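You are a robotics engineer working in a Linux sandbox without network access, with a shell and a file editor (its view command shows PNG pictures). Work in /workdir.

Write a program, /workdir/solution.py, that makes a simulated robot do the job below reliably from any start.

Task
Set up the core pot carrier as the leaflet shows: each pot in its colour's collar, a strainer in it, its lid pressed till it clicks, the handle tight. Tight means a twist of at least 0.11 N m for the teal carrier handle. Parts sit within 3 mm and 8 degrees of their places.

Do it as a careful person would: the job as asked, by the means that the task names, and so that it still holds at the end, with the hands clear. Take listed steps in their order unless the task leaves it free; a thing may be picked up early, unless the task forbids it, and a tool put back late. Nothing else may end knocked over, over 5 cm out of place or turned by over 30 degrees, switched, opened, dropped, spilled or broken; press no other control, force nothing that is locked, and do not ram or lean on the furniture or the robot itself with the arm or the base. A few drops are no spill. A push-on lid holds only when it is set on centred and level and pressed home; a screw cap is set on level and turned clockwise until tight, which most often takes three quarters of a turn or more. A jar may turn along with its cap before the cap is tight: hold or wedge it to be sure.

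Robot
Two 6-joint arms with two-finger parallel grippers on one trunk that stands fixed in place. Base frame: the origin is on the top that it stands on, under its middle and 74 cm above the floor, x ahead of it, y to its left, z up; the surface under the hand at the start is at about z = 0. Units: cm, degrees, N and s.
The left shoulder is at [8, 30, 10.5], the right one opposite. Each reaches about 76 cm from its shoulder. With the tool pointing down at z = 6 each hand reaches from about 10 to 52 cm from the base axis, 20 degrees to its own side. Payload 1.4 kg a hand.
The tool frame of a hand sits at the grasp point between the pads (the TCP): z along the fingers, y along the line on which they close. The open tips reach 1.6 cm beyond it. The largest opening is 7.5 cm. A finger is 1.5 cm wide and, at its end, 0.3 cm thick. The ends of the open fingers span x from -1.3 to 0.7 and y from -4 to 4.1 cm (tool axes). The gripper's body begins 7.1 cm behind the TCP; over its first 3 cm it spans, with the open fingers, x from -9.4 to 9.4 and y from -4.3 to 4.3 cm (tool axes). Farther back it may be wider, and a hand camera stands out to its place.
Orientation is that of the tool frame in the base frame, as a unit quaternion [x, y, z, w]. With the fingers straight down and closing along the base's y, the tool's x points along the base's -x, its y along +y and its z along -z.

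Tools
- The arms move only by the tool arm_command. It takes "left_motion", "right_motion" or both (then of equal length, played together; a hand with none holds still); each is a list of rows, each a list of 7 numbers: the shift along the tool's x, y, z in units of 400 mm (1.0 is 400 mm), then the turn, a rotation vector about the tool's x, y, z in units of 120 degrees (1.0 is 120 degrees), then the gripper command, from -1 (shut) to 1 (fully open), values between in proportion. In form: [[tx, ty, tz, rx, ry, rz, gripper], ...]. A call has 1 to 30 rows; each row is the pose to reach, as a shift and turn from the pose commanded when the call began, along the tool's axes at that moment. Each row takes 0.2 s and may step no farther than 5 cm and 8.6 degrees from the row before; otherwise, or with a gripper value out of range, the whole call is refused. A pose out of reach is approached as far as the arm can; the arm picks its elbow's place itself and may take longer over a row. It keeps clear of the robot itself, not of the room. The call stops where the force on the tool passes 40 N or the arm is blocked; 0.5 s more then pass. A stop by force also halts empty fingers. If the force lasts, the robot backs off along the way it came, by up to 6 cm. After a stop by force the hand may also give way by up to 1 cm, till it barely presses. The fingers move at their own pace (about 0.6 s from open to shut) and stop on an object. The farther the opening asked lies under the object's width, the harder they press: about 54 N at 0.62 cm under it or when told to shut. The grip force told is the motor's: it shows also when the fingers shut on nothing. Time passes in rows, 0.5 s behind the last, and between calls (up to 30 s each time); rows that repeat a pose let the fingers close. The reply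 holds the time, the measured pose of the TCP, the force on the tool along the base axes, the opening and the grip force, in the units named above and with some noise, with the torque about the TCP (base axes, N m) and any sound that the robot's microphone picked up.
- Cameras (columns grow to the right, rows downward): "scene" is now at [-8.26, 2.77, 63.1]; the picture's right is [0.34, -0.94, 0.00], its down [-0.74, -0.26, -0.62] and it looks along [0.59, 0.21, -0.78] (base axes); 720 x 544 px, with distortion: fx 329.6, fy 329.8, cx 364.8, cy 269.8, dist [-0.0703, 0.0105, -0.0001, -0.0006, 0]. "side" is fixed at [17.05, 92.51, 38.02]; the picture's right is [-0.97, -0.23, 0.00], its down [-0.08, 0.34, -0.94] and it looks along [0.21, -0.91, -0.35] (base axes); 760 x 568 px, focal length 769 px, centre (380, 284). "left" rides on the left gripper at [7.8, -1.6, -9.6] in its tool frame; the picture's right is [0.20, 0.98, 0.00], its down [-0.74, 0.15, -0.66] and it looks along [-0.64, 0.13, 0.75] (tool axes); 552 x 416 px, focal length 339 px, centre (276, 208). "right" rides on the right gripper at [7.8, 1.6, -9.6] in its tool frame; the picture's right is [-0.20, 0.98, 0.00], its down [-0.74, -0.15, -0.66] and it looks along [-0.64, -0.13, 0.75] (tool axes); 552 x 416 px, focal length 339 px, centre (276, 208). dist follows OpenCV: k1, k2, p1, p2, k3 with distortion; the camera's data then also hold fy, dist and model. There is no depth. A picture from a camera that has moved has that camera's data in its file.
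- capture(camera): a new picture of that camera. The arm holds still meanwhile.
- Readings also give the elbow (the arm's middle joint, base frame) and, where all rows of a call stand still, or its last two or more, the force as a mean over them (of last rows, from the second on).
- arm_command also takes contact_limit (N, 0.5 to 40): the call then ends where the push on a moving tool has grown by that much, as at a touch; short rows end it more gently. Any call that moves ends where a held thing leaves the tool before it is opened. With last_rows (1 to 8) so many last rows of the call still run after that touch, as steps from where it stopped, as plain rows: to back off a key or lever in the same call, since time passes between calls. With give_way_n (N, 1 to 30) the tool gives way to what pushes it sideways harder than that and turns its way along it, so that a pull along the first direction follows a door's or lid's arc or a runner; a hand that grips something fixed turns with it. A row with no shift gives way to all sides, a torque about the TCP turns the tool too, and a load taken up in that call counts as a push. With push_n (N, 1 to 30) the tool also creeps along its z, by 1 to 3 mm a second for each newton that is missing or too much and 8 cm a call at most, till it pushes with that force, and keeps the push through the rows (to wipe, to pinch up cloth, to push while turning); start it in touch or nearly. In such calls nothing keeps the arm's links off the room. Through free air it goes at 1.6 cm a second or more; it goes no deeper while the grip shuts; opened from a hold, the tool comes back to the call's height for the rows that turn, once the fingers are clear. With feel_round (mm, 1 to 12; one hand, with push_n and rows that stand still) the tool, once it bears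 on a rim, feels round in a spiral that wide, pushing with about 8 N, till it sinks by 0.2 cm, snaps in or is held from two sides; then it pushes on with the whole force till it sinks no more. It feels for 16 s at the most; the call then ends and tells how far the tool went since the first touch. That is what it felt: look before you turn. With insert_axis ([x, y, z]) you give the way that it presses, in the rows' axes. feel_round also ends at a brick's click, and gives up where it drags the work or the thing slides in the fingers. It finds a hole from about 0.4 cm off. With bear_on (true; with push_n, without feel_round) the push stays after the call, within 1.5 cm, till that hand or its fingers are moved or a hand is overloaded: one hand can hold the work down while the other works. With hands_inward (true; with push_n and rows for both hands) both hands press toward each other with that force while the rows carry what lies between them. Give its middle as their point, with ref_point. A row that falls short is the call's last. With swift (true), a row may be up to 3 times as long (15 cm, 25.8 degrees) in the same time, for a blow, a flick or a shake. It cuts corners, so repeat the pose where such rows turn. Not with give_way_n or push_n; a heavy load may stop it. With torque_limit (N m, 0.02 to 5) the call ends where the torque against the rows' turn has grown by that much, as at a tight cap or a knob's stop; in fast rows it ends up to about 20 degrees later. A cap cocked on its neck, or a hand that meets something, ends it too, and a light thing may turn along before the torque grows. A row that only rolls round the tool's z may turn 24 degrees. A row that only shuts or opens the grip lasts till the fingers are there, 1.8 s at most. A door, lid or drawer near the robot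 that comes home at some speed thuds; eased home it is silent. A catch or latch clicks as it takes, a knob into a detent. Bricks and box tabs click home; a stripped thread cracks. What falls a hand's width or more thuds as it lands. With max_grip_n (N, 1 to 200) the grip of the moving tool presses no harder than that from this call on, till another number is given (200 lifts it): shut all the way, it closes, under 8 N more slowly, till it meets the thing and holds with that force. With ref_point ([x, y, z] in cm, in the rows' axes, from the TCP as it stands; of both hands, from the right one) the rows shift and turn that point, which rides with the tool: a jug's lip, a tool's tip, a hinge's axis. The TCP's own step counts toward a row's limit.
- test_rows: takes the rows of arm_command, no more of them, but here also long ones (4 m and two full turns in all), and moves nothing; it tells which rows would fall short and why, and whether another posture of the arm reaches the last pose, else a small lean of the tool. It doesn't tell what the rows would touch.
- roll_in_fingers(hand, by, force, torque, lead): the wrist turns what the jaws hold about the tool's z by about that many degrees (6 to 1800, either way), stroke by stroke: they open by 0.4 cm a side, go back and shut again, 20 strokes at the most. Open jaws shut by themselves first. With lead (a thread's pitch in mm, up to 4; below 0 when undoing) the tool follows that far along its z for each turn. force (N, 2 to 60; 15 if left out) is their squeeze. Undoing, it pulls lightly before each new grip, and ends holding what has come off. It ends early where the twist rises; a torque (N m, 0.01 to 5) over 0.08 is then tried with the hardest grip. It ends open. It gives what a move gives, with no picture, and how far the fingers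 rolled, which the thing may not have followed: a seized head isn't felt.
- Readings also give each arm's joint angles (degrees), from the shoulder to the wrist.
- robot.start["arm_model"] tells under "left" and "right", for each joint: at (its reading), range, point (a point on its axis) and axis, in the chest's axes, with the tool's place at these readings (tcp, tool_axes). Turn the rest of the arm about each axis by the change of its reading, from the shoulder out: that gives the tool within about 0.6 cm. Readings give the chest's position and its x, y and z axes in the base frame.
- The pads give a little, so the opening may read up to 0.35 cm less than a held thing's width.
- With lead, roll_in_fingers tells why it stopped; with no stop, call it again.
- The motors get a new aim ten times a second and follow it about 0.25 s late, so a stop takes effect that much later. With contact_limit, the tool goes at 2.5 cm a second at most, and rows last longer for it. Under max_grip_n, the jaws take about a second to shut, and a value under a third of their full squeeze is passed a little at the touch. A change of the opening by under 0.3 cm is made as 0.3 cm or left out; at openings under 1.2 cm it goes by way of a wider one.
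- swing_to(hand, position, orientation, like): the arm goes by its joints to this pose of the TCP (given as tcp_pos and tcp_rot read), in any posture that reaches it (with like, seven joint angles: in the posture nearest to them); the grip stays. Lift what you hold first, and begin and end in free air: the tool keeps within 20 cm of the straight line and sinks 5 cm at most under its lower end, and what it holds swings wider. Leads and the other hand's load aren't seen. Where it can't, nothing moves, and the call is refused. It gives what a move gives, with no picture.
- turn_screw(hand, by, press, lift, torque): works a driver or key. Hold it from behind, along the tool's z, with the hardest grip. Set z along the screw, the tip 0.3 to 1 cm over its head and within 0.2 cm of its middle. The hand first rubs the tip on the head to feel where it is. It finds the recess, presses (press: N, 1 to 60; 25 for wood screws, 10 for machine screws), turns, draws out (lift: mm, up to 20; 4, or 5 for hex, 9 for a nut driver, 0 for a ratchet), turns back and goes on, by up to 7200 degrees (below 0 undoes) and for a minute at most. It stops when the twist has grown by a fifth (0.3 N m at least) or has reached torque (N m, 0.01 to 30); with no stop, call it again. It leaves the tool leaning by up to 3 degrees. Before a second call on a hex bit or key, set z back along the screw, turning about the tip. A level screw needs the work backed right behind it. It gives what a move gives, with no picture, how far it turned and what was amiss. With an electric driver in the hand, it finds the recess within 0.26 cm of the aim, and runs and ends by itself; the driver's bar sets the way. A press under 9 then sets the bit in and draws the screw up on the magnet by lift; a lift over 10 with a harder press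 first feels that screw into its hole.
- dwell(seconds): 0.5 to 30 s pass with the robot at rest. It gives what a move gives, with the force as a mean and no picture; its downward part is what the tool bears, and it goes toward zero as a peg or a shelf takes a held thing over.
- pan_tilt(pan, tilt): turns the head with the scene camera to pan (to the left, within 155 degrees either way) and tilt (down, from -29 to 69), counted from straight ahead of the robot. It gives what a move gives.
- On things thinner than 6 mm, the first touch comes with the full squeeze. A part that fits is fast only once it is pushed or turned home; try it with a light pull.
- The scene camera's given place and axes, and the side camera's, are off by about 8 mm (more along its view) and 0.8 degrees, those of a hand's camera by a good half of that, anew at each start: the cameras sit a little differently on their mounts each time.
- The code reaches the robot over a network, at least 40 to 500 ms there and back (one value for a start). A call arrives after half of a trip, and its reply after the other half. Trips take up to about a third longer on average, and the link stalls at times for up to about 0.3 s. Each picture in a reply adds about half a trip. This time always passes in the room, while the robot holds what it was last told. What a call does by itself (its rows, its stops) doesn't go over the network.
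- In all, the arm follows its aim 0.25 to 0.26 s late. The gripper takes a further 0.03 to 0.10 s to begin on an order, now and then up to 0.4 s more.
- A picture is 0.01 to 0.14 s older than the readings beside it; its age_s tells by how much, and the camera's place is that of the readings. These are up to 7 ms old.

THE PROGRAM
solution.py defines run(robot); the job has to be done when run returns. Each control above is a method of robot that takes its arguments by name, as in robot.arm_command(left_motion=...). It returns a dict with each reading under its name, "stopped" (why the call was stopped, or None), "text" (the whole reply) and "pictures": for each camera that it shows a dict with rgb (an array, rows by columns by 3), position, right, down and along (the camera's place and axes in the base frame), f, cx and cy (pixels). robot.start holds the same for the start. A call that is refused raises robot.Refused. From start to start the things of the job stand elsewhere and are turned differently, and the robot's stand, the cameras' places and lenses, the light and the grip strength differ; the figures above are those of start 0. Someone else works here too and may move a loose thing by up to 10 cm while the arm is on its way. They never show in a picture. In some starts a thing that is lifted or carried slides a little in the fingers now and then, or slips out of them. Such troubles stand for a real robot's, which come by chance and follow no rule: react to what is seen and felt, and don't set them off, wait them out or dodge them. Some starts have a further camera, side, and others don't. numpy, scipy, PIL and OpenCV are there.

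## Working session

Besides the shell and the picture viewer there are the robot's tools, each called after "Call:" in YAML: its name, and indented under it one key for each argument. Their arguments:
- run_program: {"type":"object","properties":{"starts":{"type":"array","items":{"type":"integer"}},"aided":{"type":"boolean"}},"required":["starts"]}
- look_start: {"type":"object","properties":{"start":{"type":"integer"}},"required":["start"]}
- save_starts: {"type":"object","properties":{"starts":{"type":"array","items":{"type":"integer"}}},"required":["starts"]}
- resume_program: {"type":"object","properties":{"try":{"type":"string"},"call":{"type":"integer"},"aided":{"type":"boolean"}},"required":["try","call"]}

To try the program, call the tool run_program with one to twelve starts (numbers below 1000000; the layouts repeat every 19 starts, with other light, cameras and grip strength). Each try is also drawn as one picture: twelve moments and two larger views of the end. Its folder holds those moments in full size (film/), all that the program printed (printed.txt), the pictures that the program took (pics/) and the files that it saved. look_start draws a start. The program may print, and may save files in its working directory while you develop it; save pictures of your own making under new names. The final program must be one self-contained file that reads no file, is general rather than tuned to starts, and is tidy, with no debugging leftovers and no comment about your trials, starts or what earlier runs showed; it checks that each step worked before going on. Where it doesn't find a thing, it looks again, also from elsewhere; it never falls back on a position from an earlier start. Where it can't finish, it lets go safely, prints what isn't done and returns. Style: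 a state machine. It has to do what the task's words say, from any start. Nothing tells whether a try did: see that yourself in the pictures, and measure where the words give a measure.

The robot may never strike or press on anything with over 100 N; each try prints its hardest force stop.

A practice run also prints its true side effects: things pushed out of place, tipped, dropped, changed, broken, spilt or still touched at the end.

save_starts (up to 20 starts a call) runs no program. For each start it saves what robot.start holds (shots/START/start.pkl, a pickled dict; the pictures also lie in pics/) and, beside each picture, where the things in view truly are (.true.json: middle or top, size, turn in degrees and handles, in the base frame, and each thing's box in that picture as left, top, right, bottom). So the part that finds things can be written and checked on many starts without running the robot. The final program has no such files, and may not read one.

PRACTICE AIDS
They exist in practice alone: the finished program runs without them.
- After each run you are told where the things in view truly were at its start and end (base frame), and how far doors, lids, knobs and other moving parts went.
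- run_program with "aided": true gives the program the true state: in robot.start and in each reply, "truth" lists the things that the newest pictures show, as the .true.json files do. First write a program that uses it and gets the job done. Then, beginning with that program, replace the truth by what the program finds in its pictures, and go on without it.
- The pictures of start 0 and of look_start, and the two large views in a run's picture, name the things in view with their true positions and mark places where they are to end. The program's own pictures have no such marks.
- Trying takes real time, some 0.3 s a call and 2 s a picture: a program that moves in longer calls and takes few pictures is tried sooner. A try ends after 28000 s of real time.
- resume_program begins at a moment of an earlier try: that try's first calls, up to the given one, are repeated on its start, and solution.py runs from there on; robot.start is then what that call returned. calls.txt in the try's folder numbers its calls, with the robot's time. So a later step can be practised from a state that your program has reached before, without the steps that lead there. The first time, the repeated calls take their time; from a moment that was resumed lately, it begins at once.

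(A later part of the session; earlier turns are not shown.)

View /workdir/tmp/s300.png

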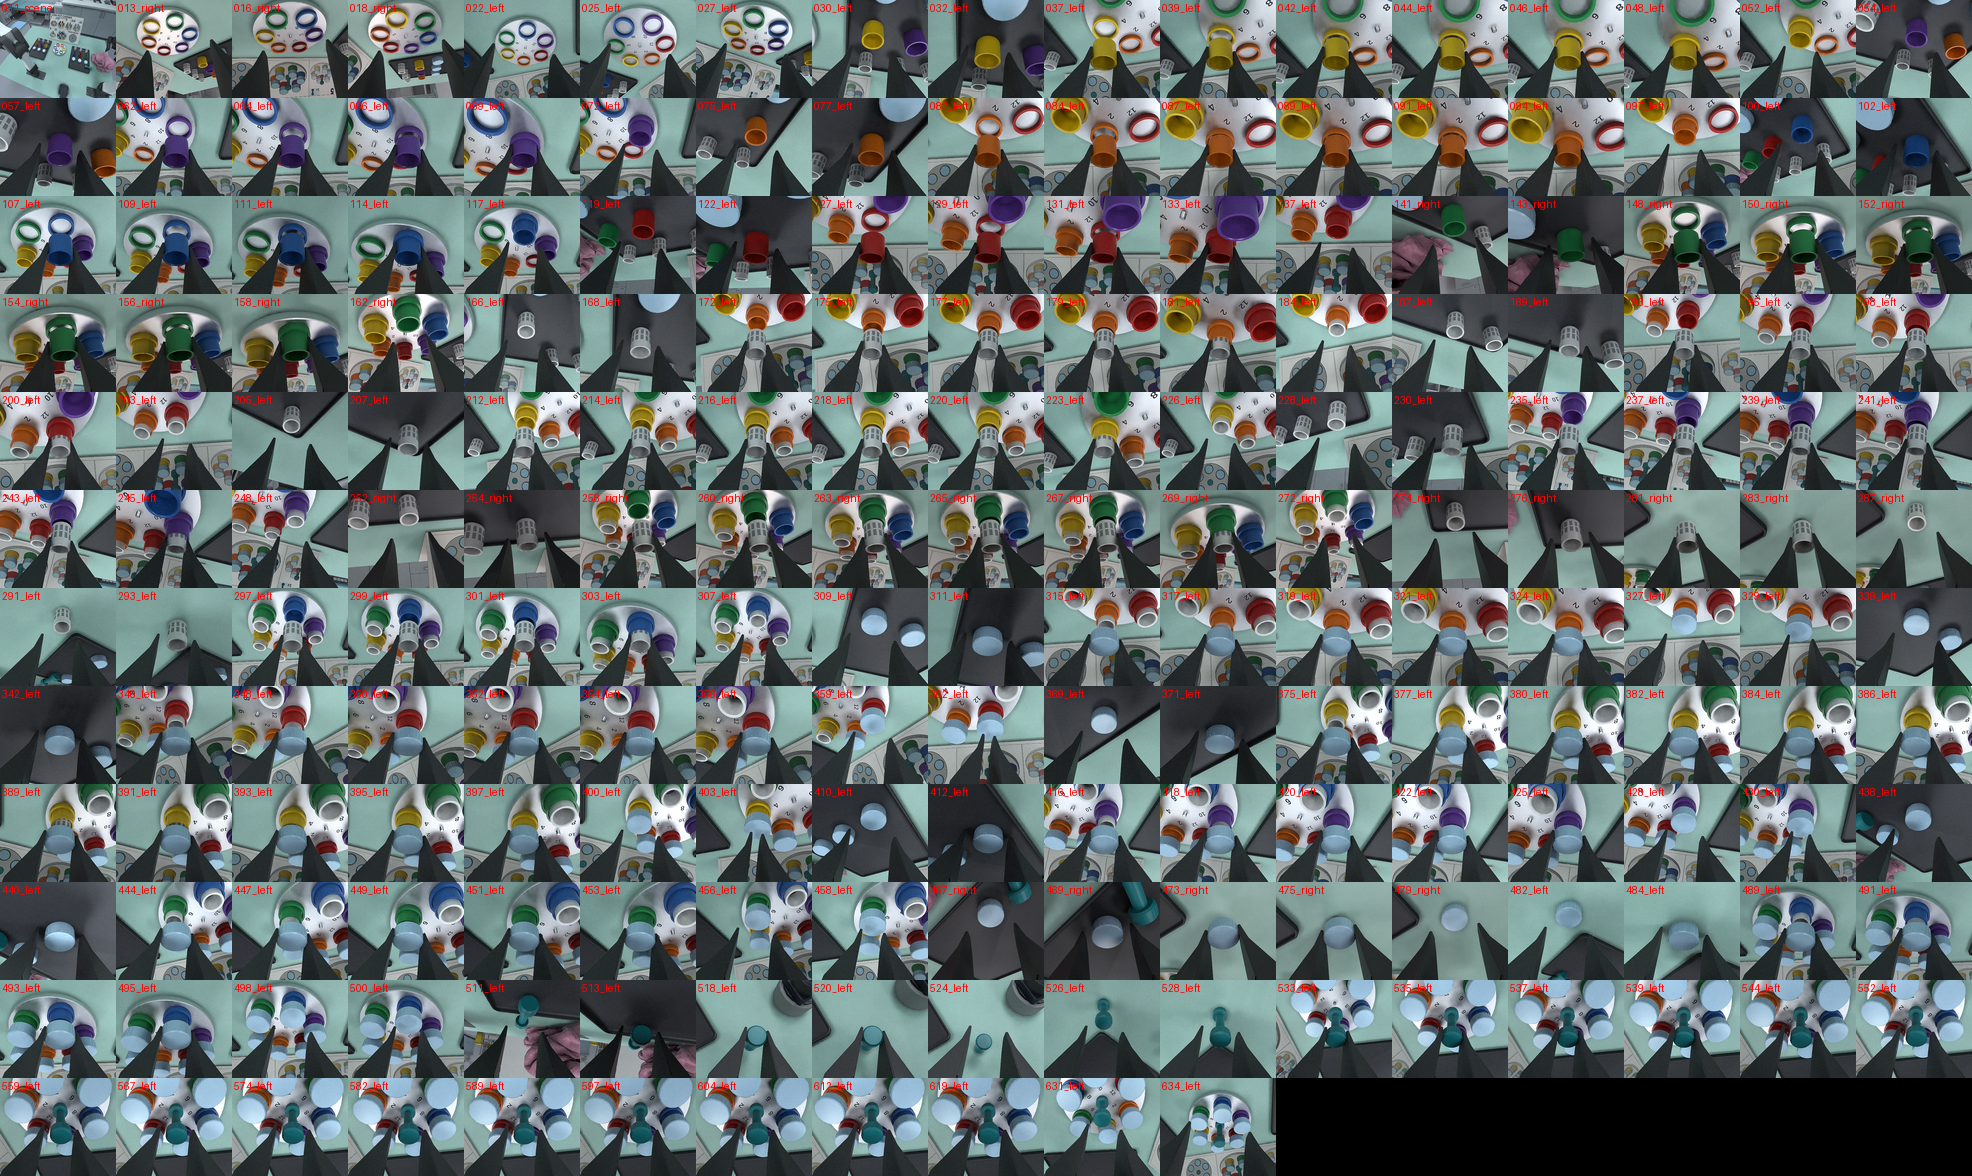

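View /workdir/tmp/s301.png

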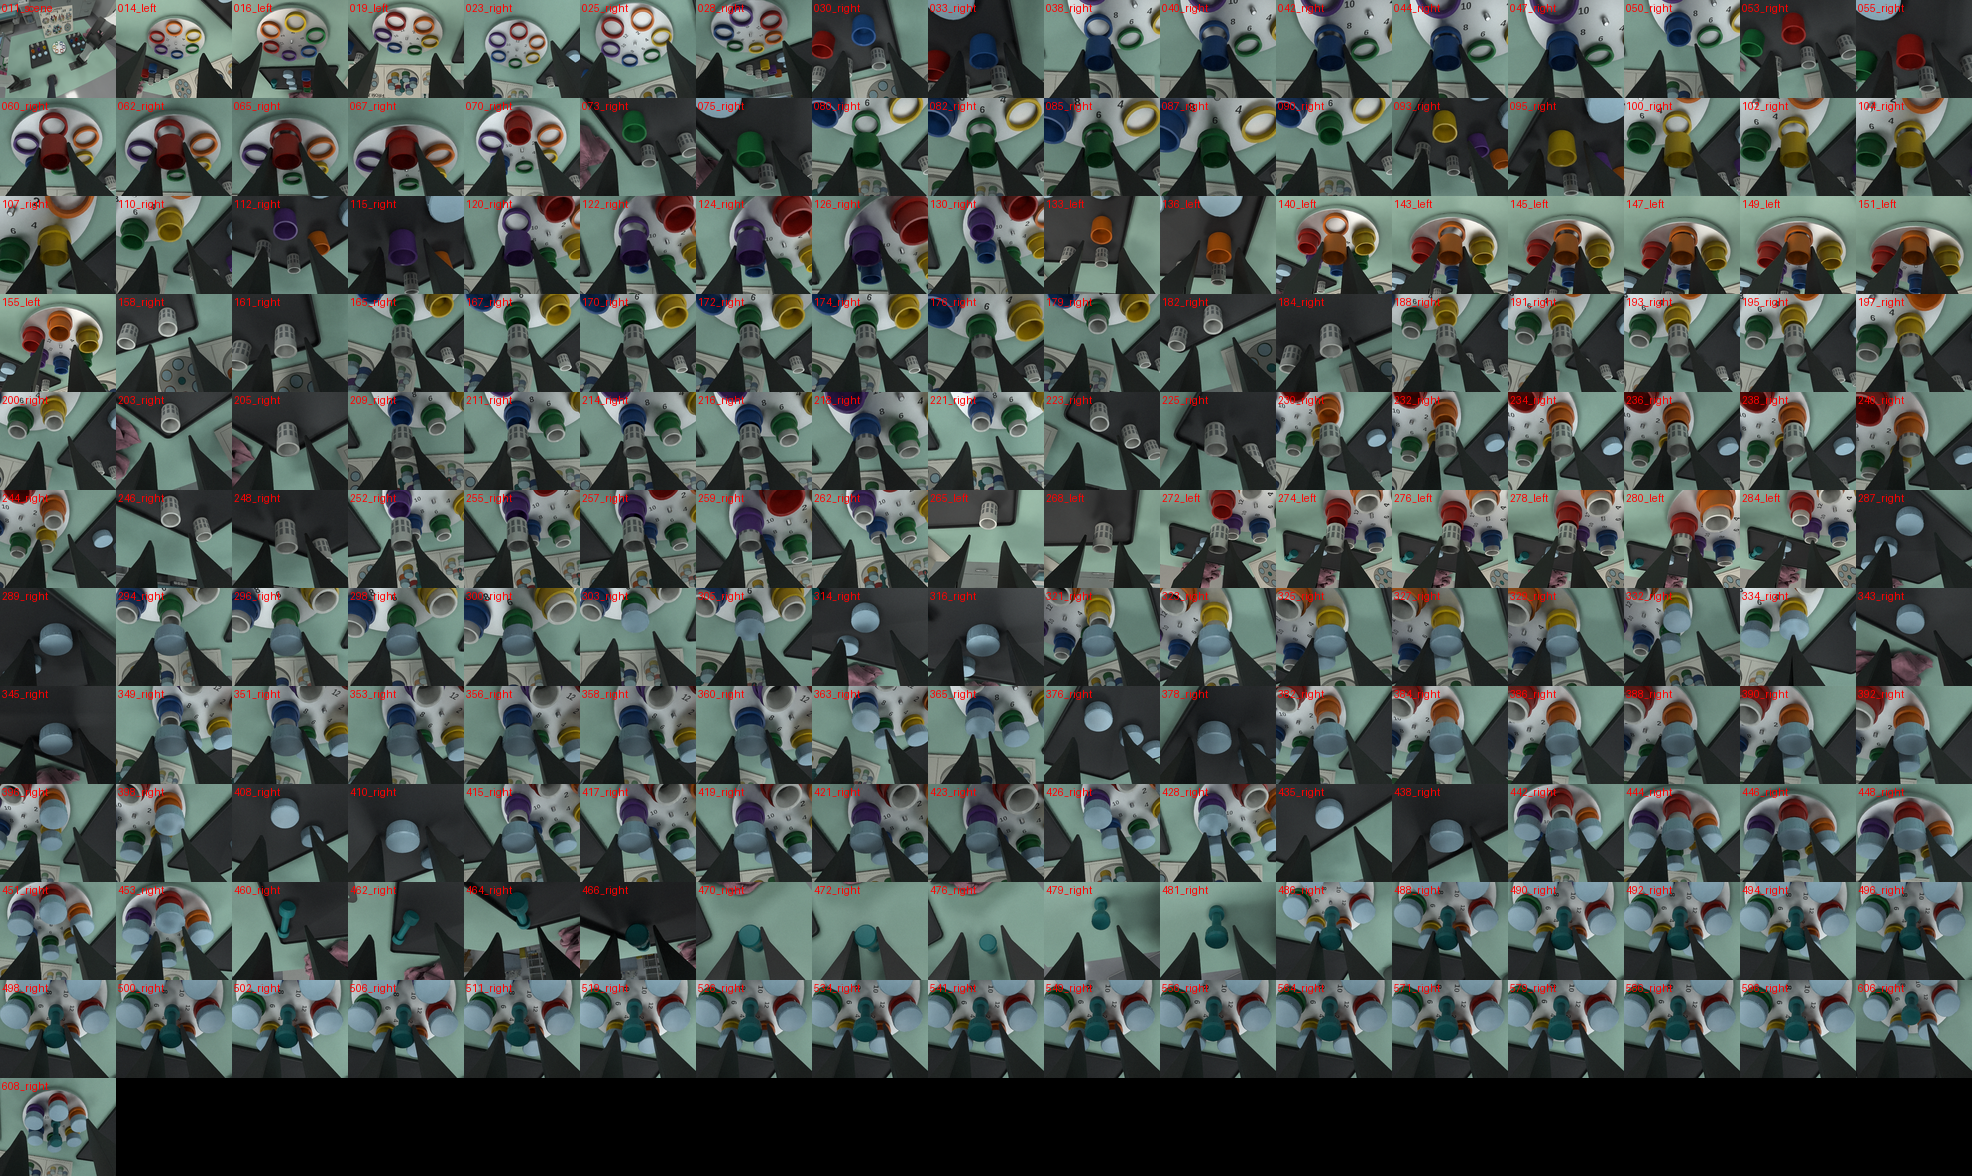

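View /workdir/tmp/s303.png

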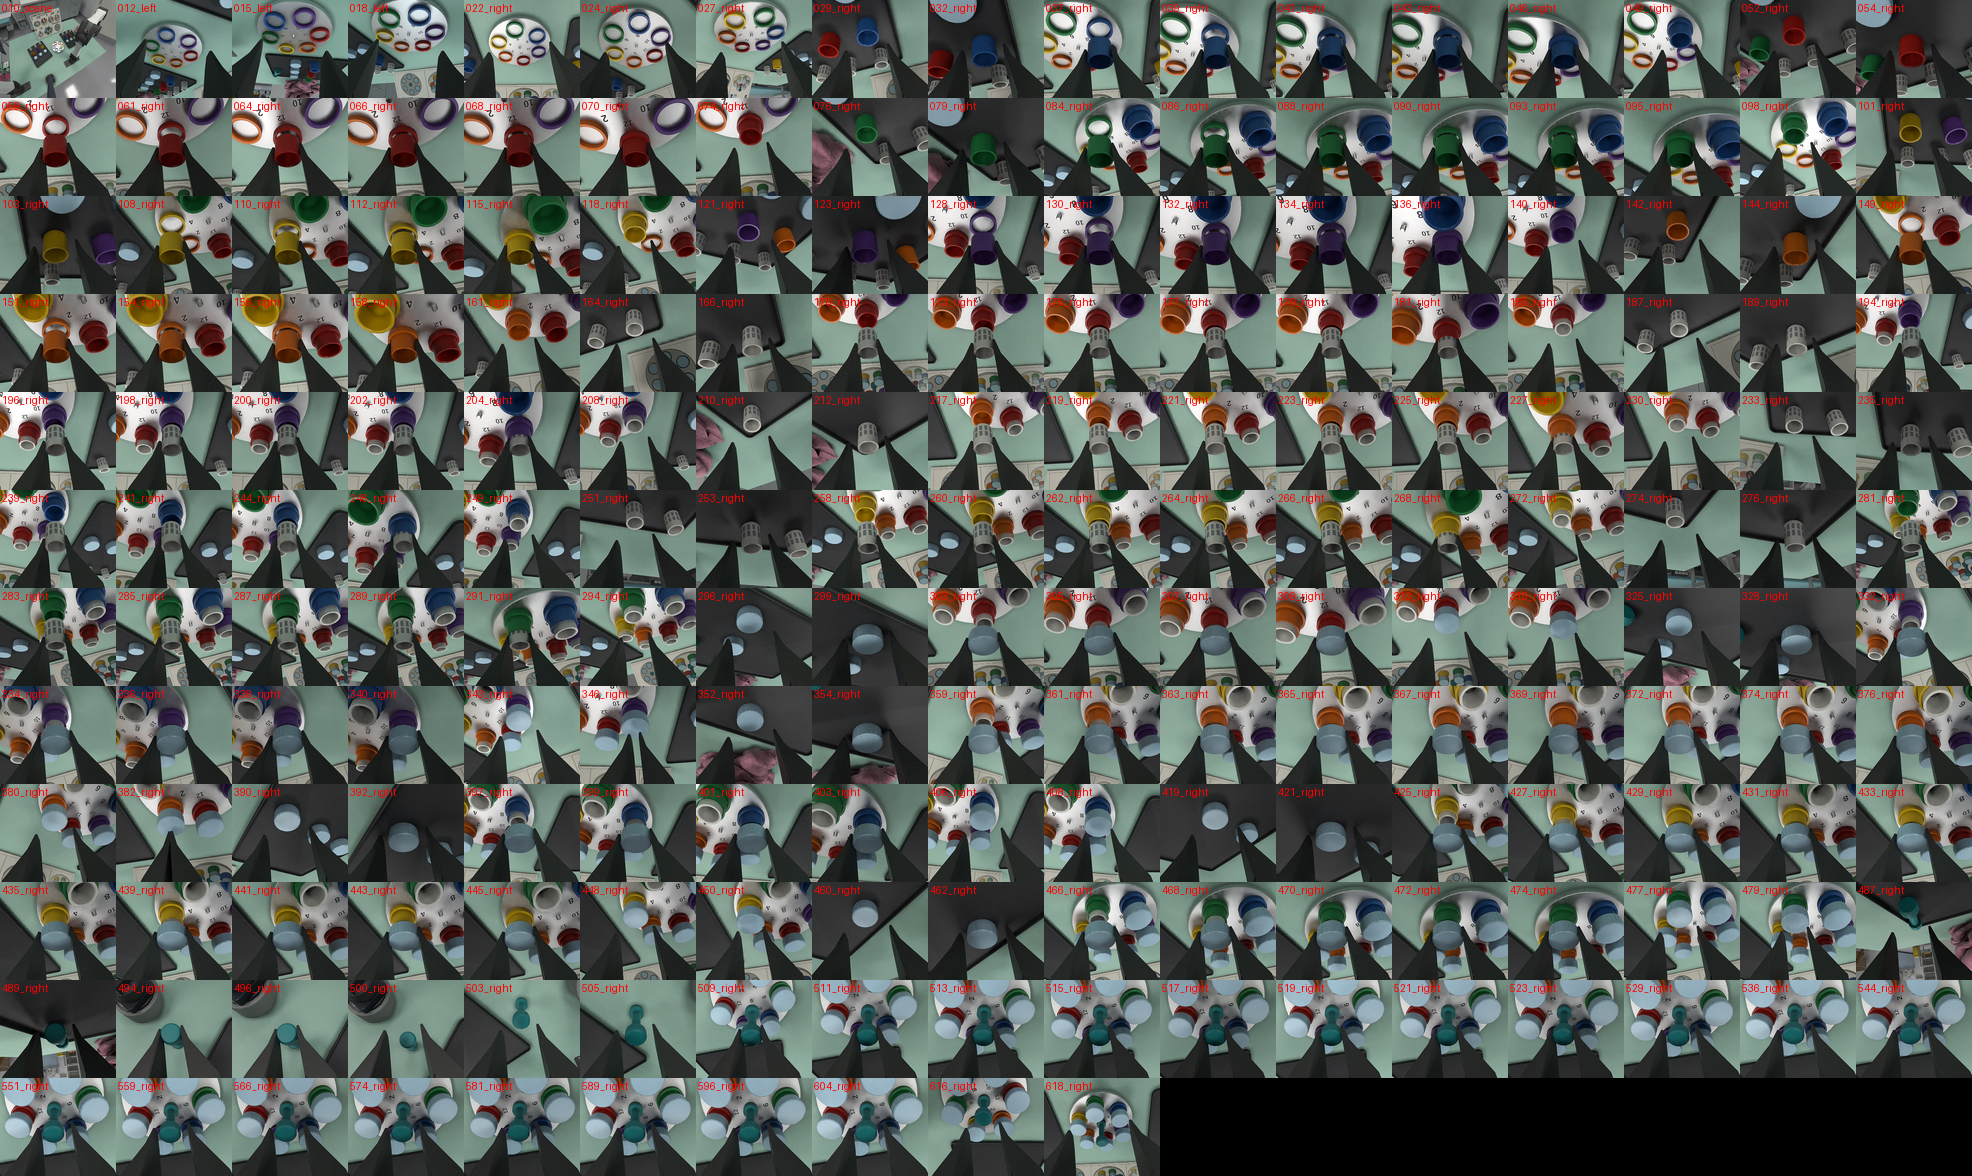

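View /workdir/tmp/s306.png

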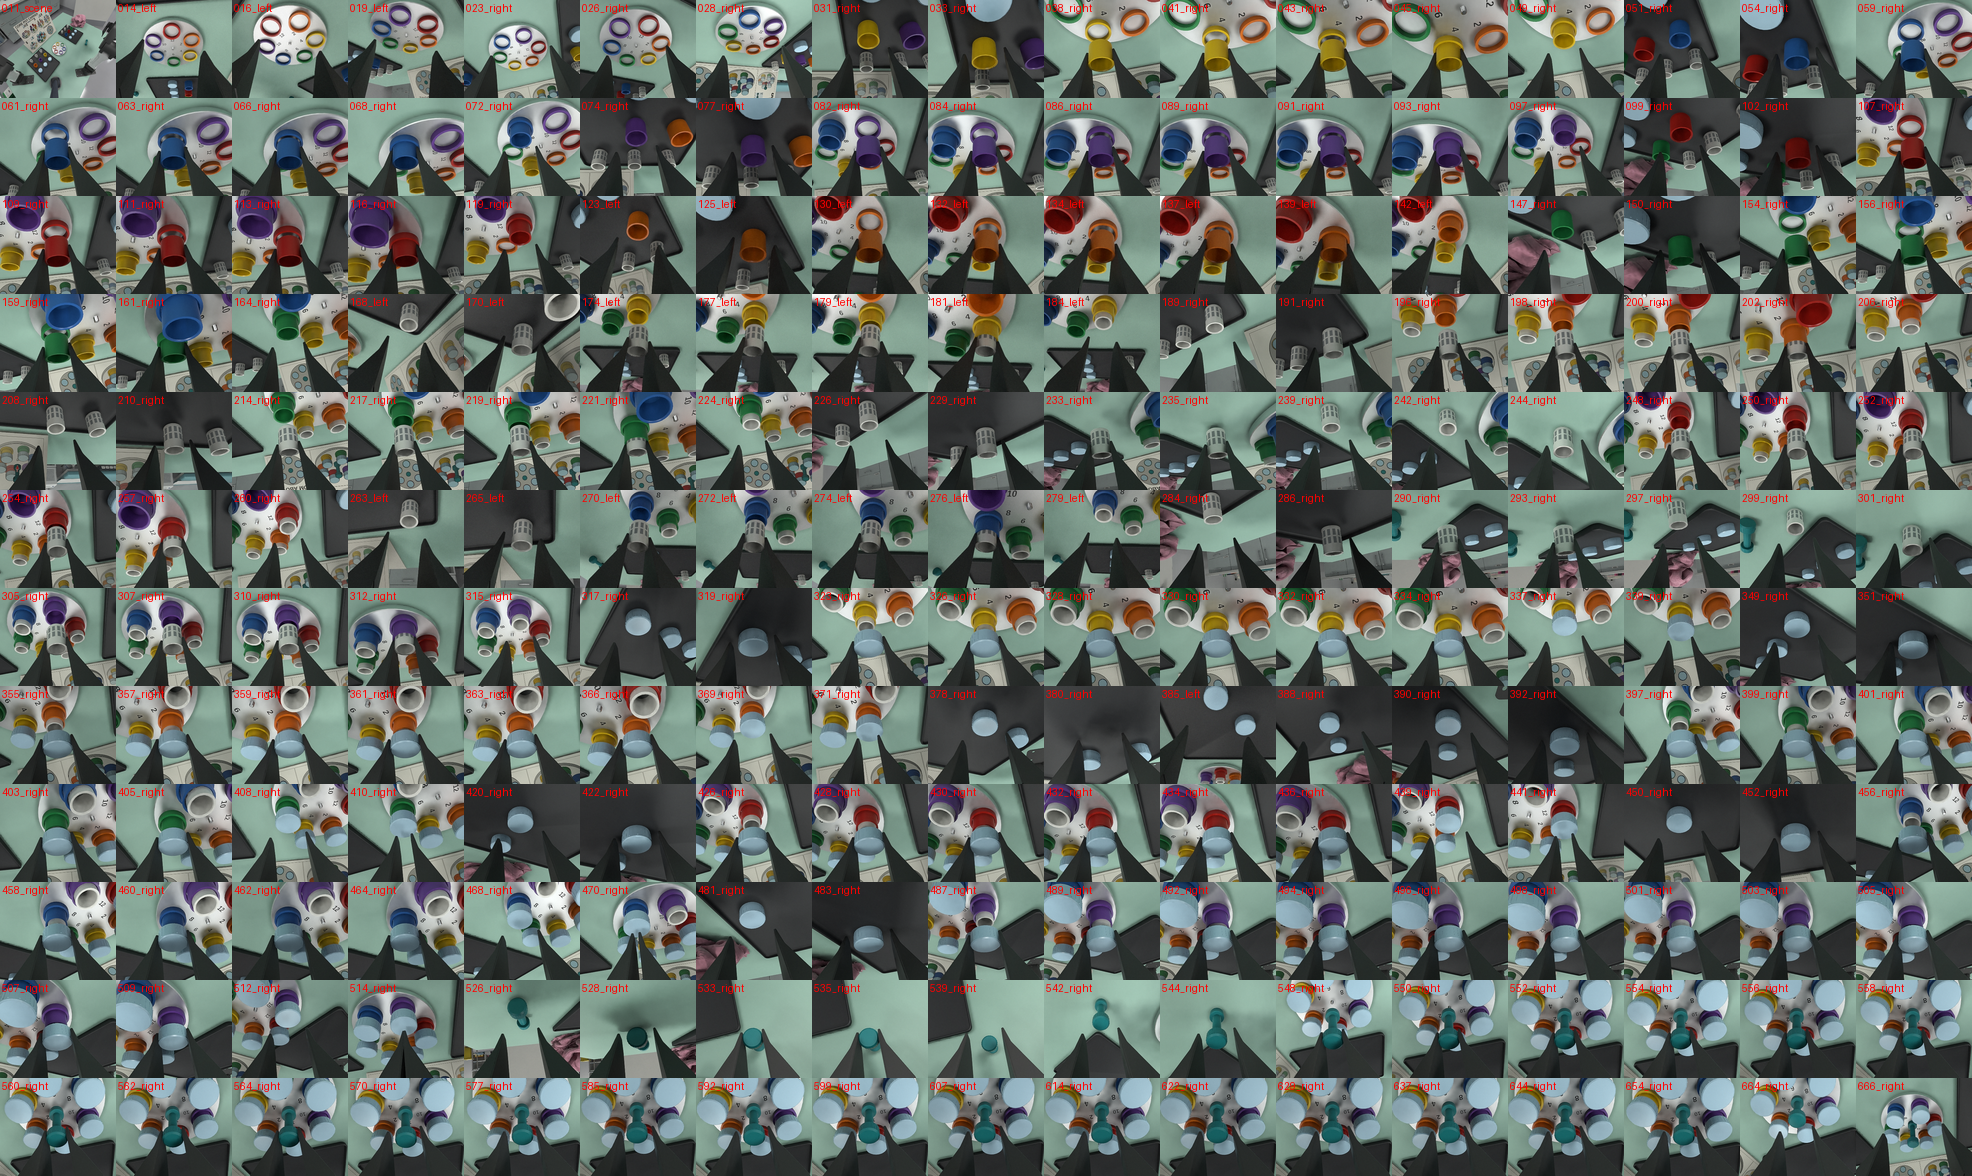

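View /workdir/tmp/s308.png

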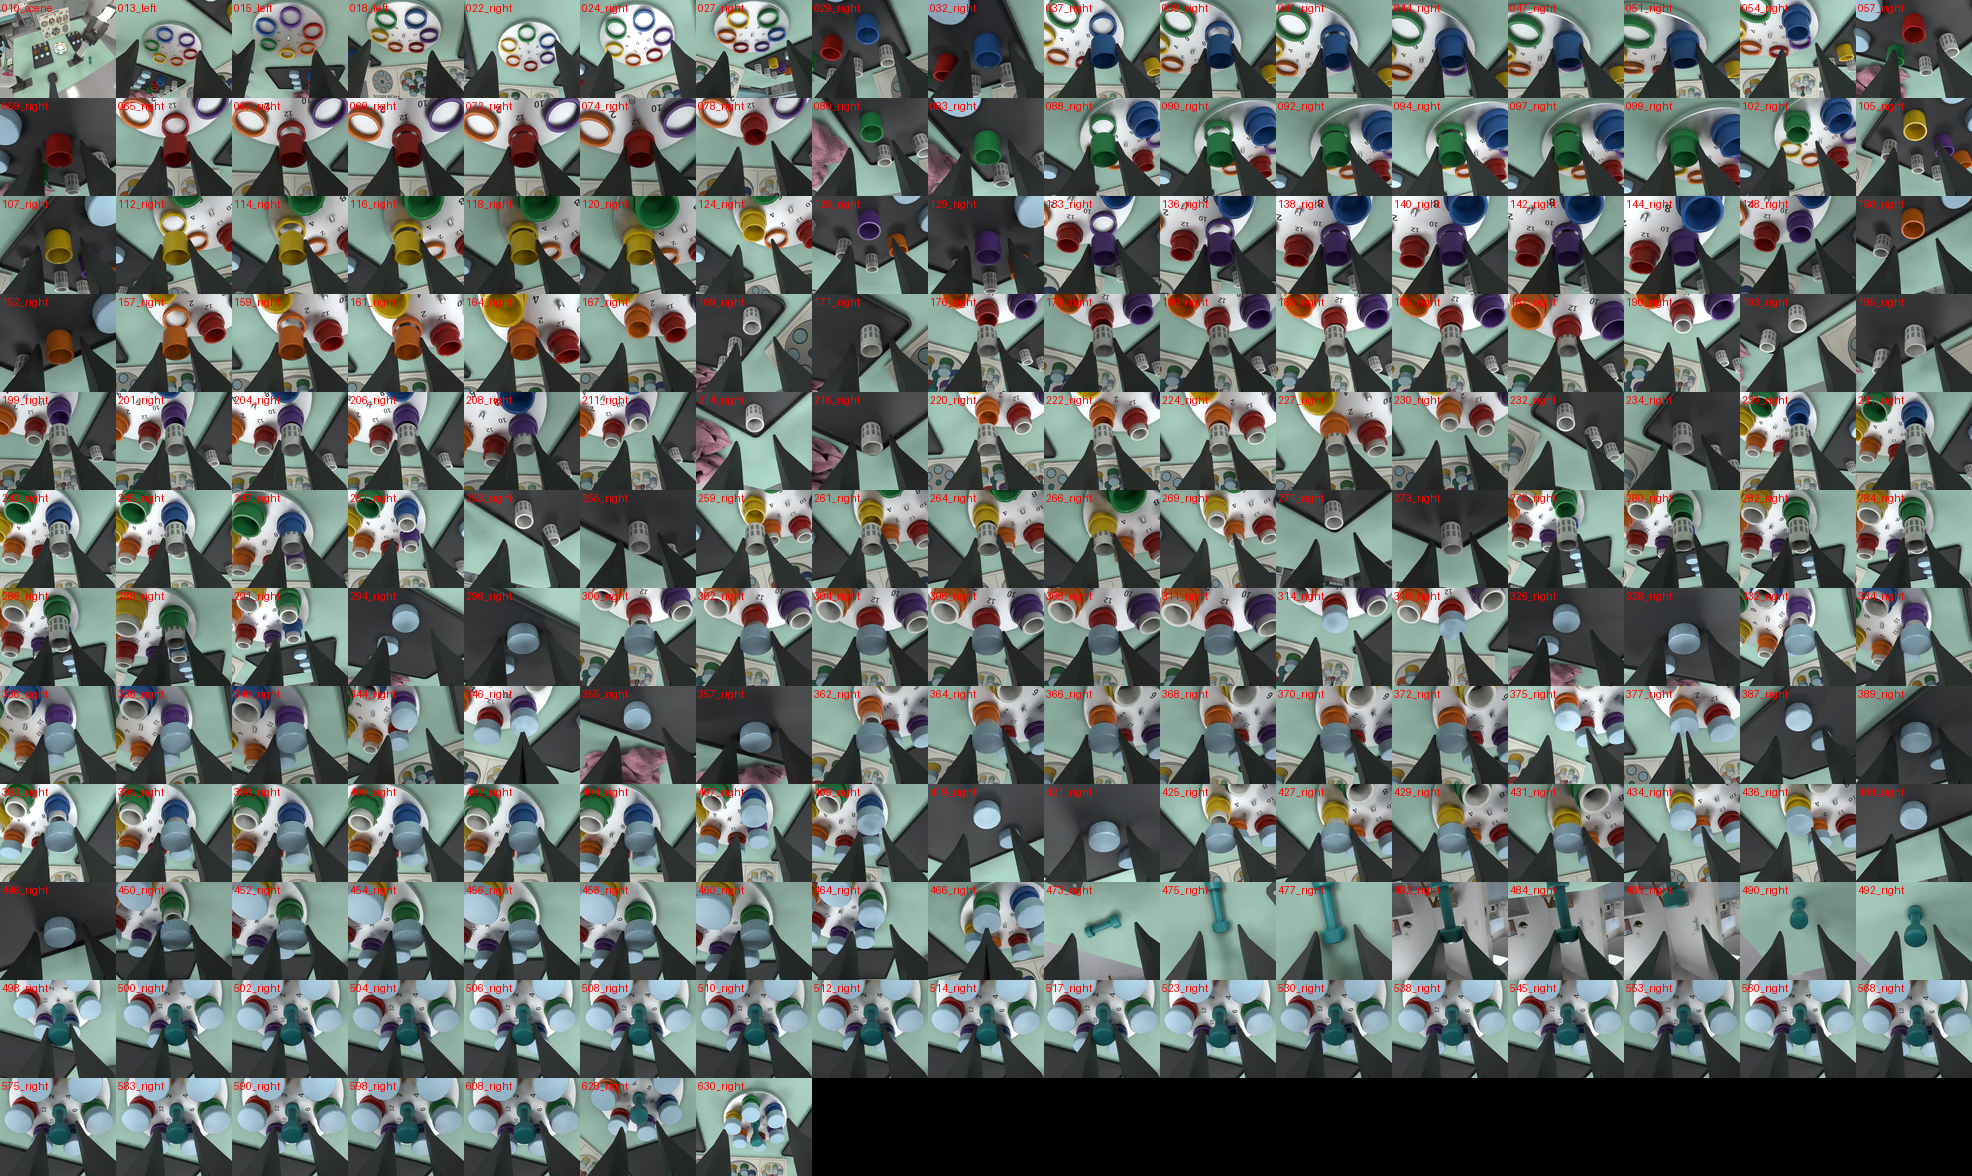

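View /workdir/tmp/s309.png

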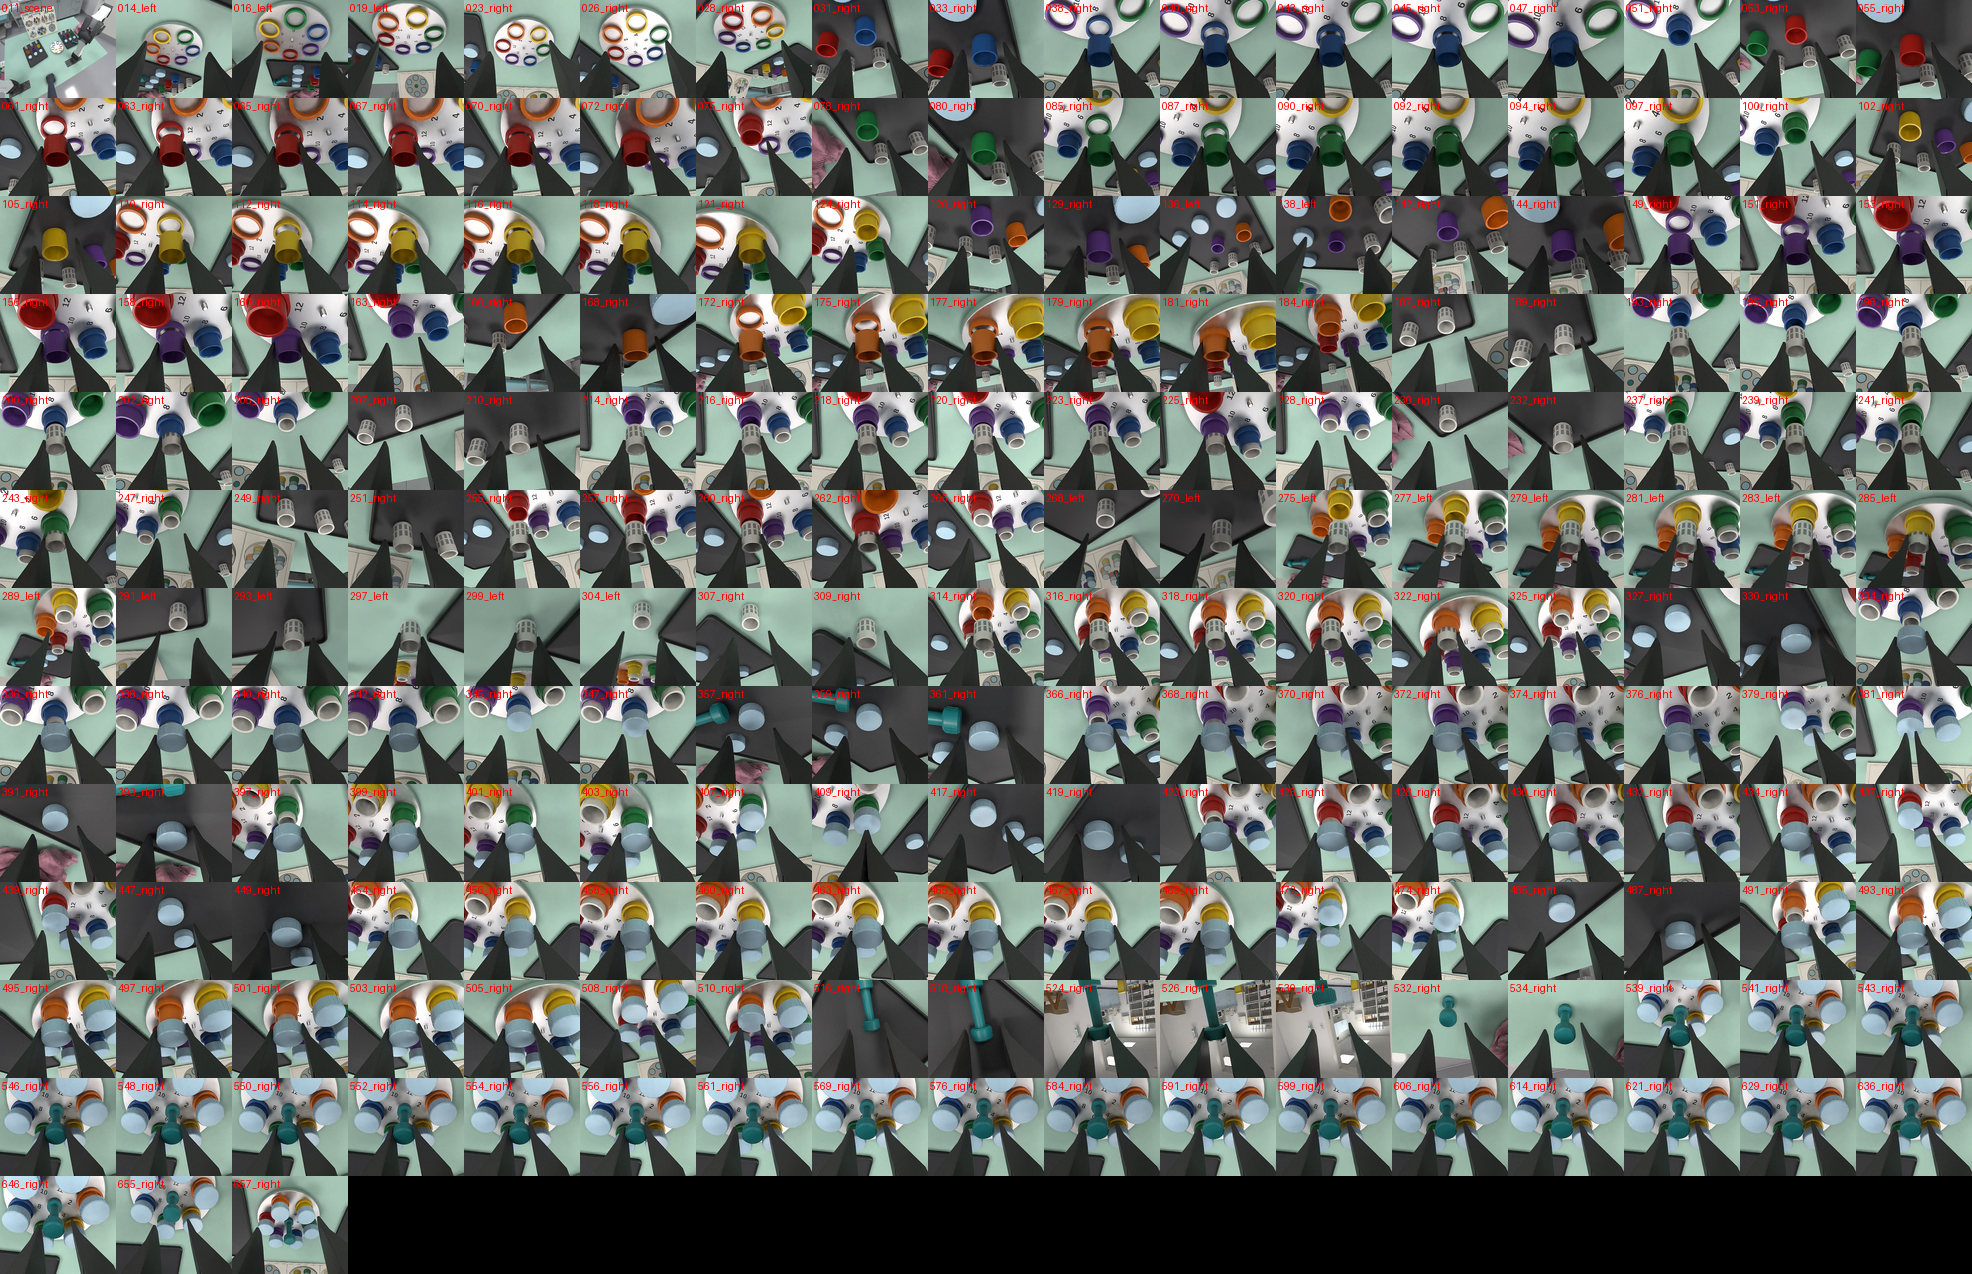

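View /workdir/tmp/s310.png

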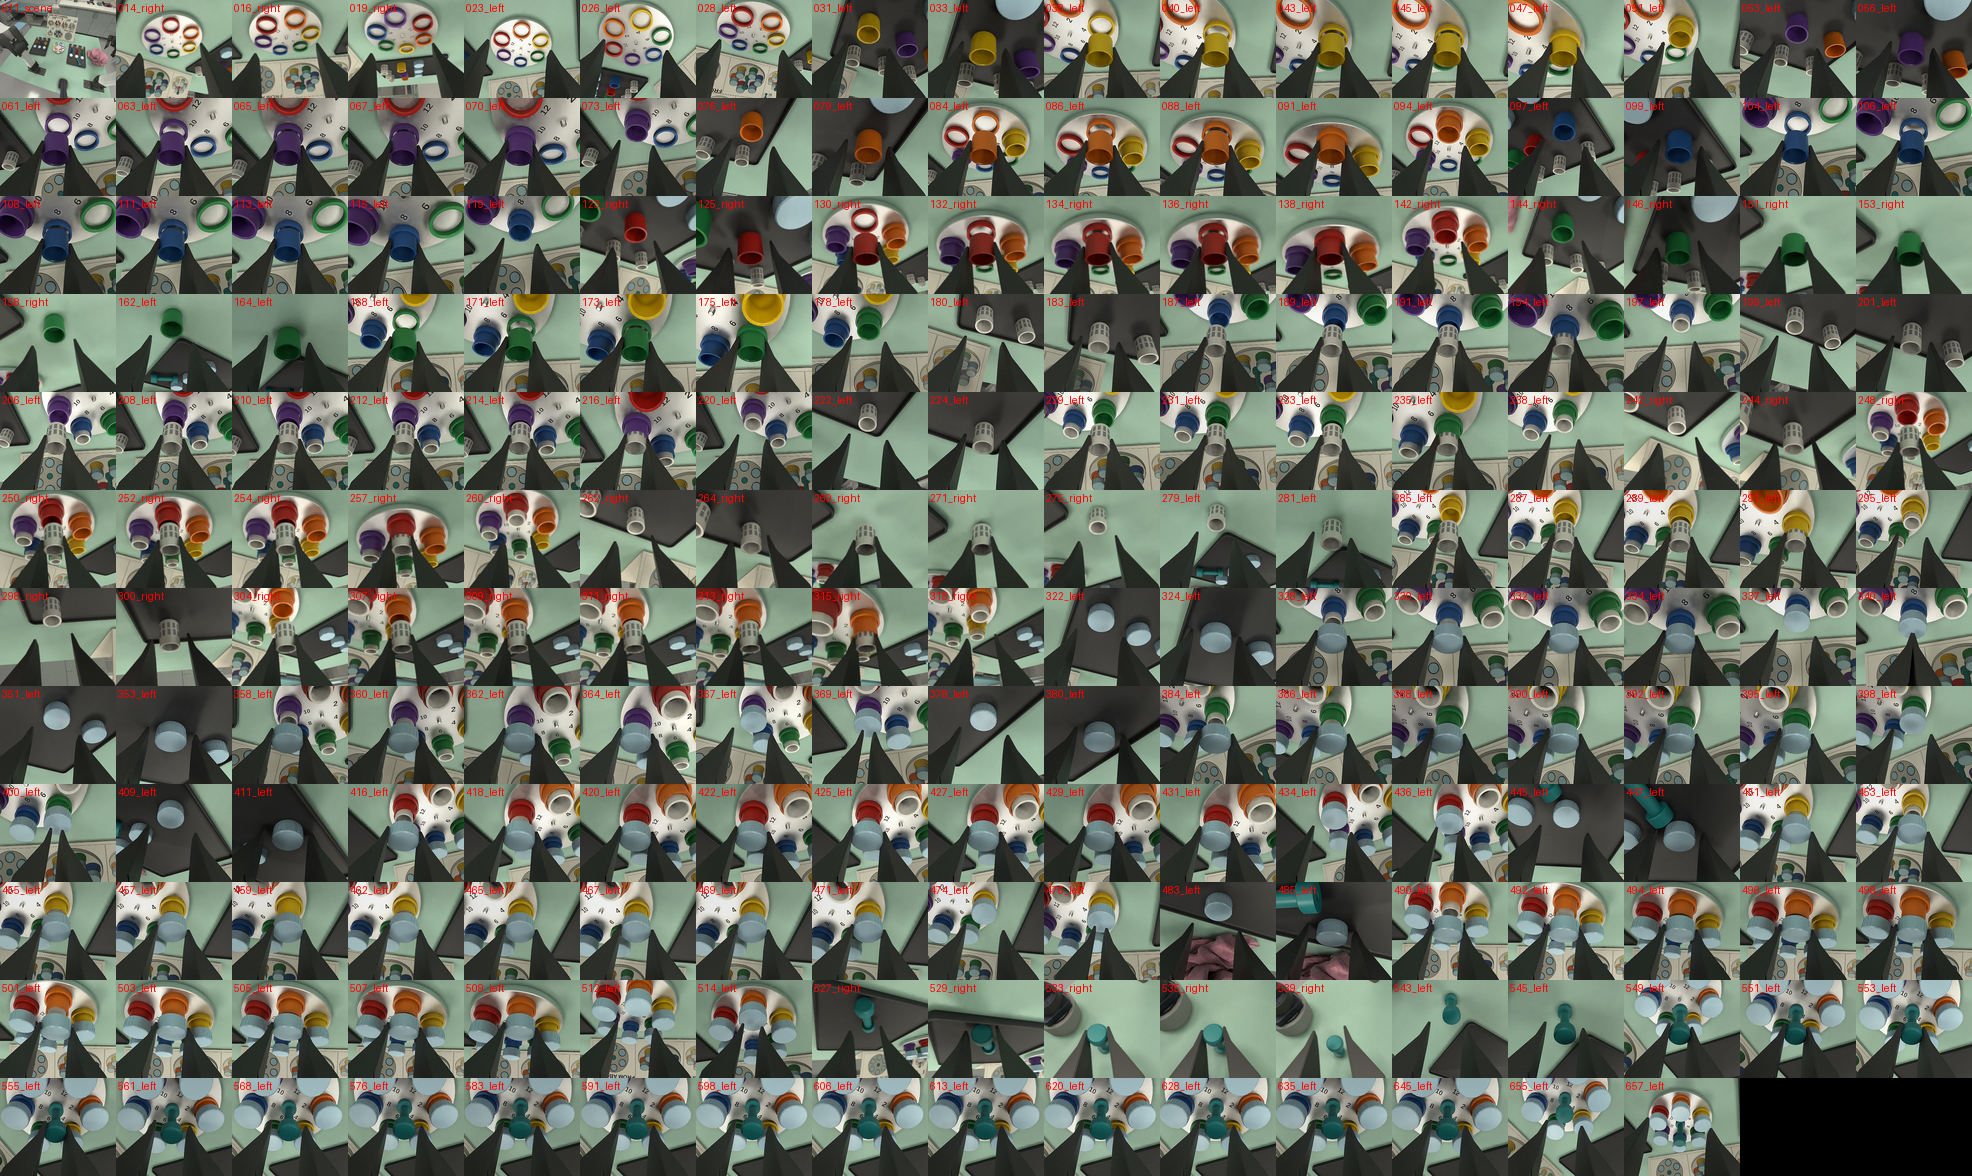

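```bash
cd /workdir && cmp solution.py runs/032_start317/solution.py && echo same; grep -nE "open\(|pickle|truth|np\.load|imread|imwrite|\.save\(|^import|^from" solution.py; grep -nE "^(SNUG|TIGHT|FIRM|.*TIGHT.*=)" solution.py | cut -c1-200; sed -n 1,16p solution.py | cut -c1-200
```

```text
same
7:import cv2
8:import numpy as np
9:from scipy.linalg import block_diag
10:from scipy.spatial.transform import Rotation
1674:SNUG, TIGHT, FIRM = 0.09, 0.19, 0.28  # N m over the drag of the thread and the wrist
"""Sets up the core pot carrier: pots into their collars, strainers in, lids on till they click, the handle tight.

The outlines of the disc and the parts are fitted to the pictures, and one Kalman filter keeps their poses
together with the errors of the arms and the cameras. The state machine Job takes one part after the other,
leads it into its seat by sight and checks it there; what is missing or amiss is looked for and done again.
"""
import cv2
import numpy as np
from scipy.linalg import block_diag
from scipy.spatial.transform import Rotation

# Lengths are in cm and angles in degrees, except where a name or comment says otherwise.
UP = np.array([0.0, 0.0, 1.0])
COLOURS = ("red", "orange", "yellow", "green", "blue", "purple")  # clockwise round the disc
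HUES = dict(red=0, orange=25, yellow=49, green=137, blue=218, purple=267, teal=184)
```

```bash
cd /workdir && cat > tmp/odd32.py <<'EOF'
from PIL import Image, ImageDraw
import glob
rows = [('309', ['126', '129', '135', '138', '142']), ('306', ['378', '380', '385', '388', '390']), ('300', ['384', '386', '389', '391', '397'])]
W, H = 390, 294
sheet = Image.new('RGB', (5 * W, 3 * H))
for j, (s, ns) in enumerate(rows):
    for i, n in enumerate(ns):
        p = glob.glob(f'runs/032_start{s}/pics/{n}_*.png')[0]
        im = Image.open(p).convert('RGB').resize((W, H), Image.LANCZOS)
        ImageDraw.Draw(im).text((3, 3), s + ' ' + p.split('/')[-1], fill=(255, 0, 0))
        sheet.paste(im, (i * W, j * H))
sheet.save('tmp/odd32.png')
EOF
python tmp/odd32.py; sed -n '112,130p' runs/032_start309/calls.txt | tr '\n' ';'; echo; sed -n '344,356p' runs/032_start306/calls.txt | tr '\n' ';'
```

```text
112 146.9 s arm_command;113 150.0 s arm_command;114 150.1 s capture;115 153.1 s arm_command;116 153.3 s capture;117 158.5 s arm_command;118 164.4 s arm_command;119 164.5 s capture;120 166.4 s arm_command;121 166.6 s capture;122 168.9 s arm_command;123 170.4 s arm_command;124 173.6 s arm_command;125 173.8 s capture;126 175.3 s arm_command;127 175.4 s capture;128 176.9 s arm_command;129 177.1 s capture;130 178.4 s arm_command;
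344 521.1 s capture;345 526.5 s arm_command;346 526.8 s capture;347 528.8 s arm_command;348 529.1 s capture;349 531.8 s arm_command;350 533.4 s arm_command;351 536.8 s arm_command;352 537.1 s capture;353 538.7 s arm_command;354 539.0 s capture;355 540.4 s arm_command;356 540.6 s capture;Traceback (most recent call last):
  File "/workdir/tmp/odd32.py", line 8, in <module>
    p = glob.glob(f'runs/032_start{s}/pics/{n}_*.png')[0]
        ~~~~~~~~~~~~~~~~~~~~~~~~~~~~~~~~~~~~~~~~~~~~~~^^^
IndexError: list index out of range
```

View /workdir/tmp/odd32.png

```text
The path /workdir/tmp/odd32.png does not exist. Please provide a valid path.
```

```bash
cd /workdir && cat > tmp/odd32.py <<'EOF'
from PIL import Image, ImageDraw
import glob, os
rows = [('309', 126), ('306', 378), ('300', 384)]
W, H = 390, 294
sheet = Image.new('RGB', (5 * W, 3 * H))
number = lambda s: int(os.path.basename(s).split('_')[0])
for j, (s, n) in enumerate(rows):
    ps = [p for p in sorted(glob.glob(f'runs/032_start{s}/pics/*.png'), key=number) if number(p) >= n][:5]
    for i, p in enumerate(ps):
        im = Image.open(p).convert('RGB').resize((W, H), Image.LANCZOS)
        ImageDraw.Draw(im).text((3, 3), s + ' ' + p.split('/')[-1], fill=(255, 0, 0))
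        sheet.paste(im, (i * W, j * H))
sheet.save('tmp/odd32.png')
EOF
python tmp/odd32.py; sed -n '100,116p' runs/032_start309/calls.txt | tr '\n' ';'; echo; sed -n '334,346p' runs/032_start306/calls.txt | tr '\n' ';'
```

```text
100 126.9 s arm_command;101 127.0 s capture;102 128.3 s arm_command;103 129.7 s arm_command;104 129.9 s capture;105 132.8 s arm_command;106 133.0 s capture;107 134.8 s arm_command;108 135.1 s capture;109 137.5 s arm_command;110 139.7 s arm_command;111 141.2 s arm_command;112 146.9 s arm_command;113 150.0 s arm_command;114 150.1 s capture;115 153.1 s arm_command;116 153.3 s capture;
334 496.3 s arm_command;335 496.6 s capture;336 498.3 s arm_command;337 498.6 s capture;338 500.5 s arm_command;339 506.1 s arm_command;340 511.3 s arm_command;341 511.5 s capture;342 517.3 s arm_command;343 520.8 s arm_command;344 521.1 s capture;345 526.5 s arm_command;346 526.8 s capture;
```

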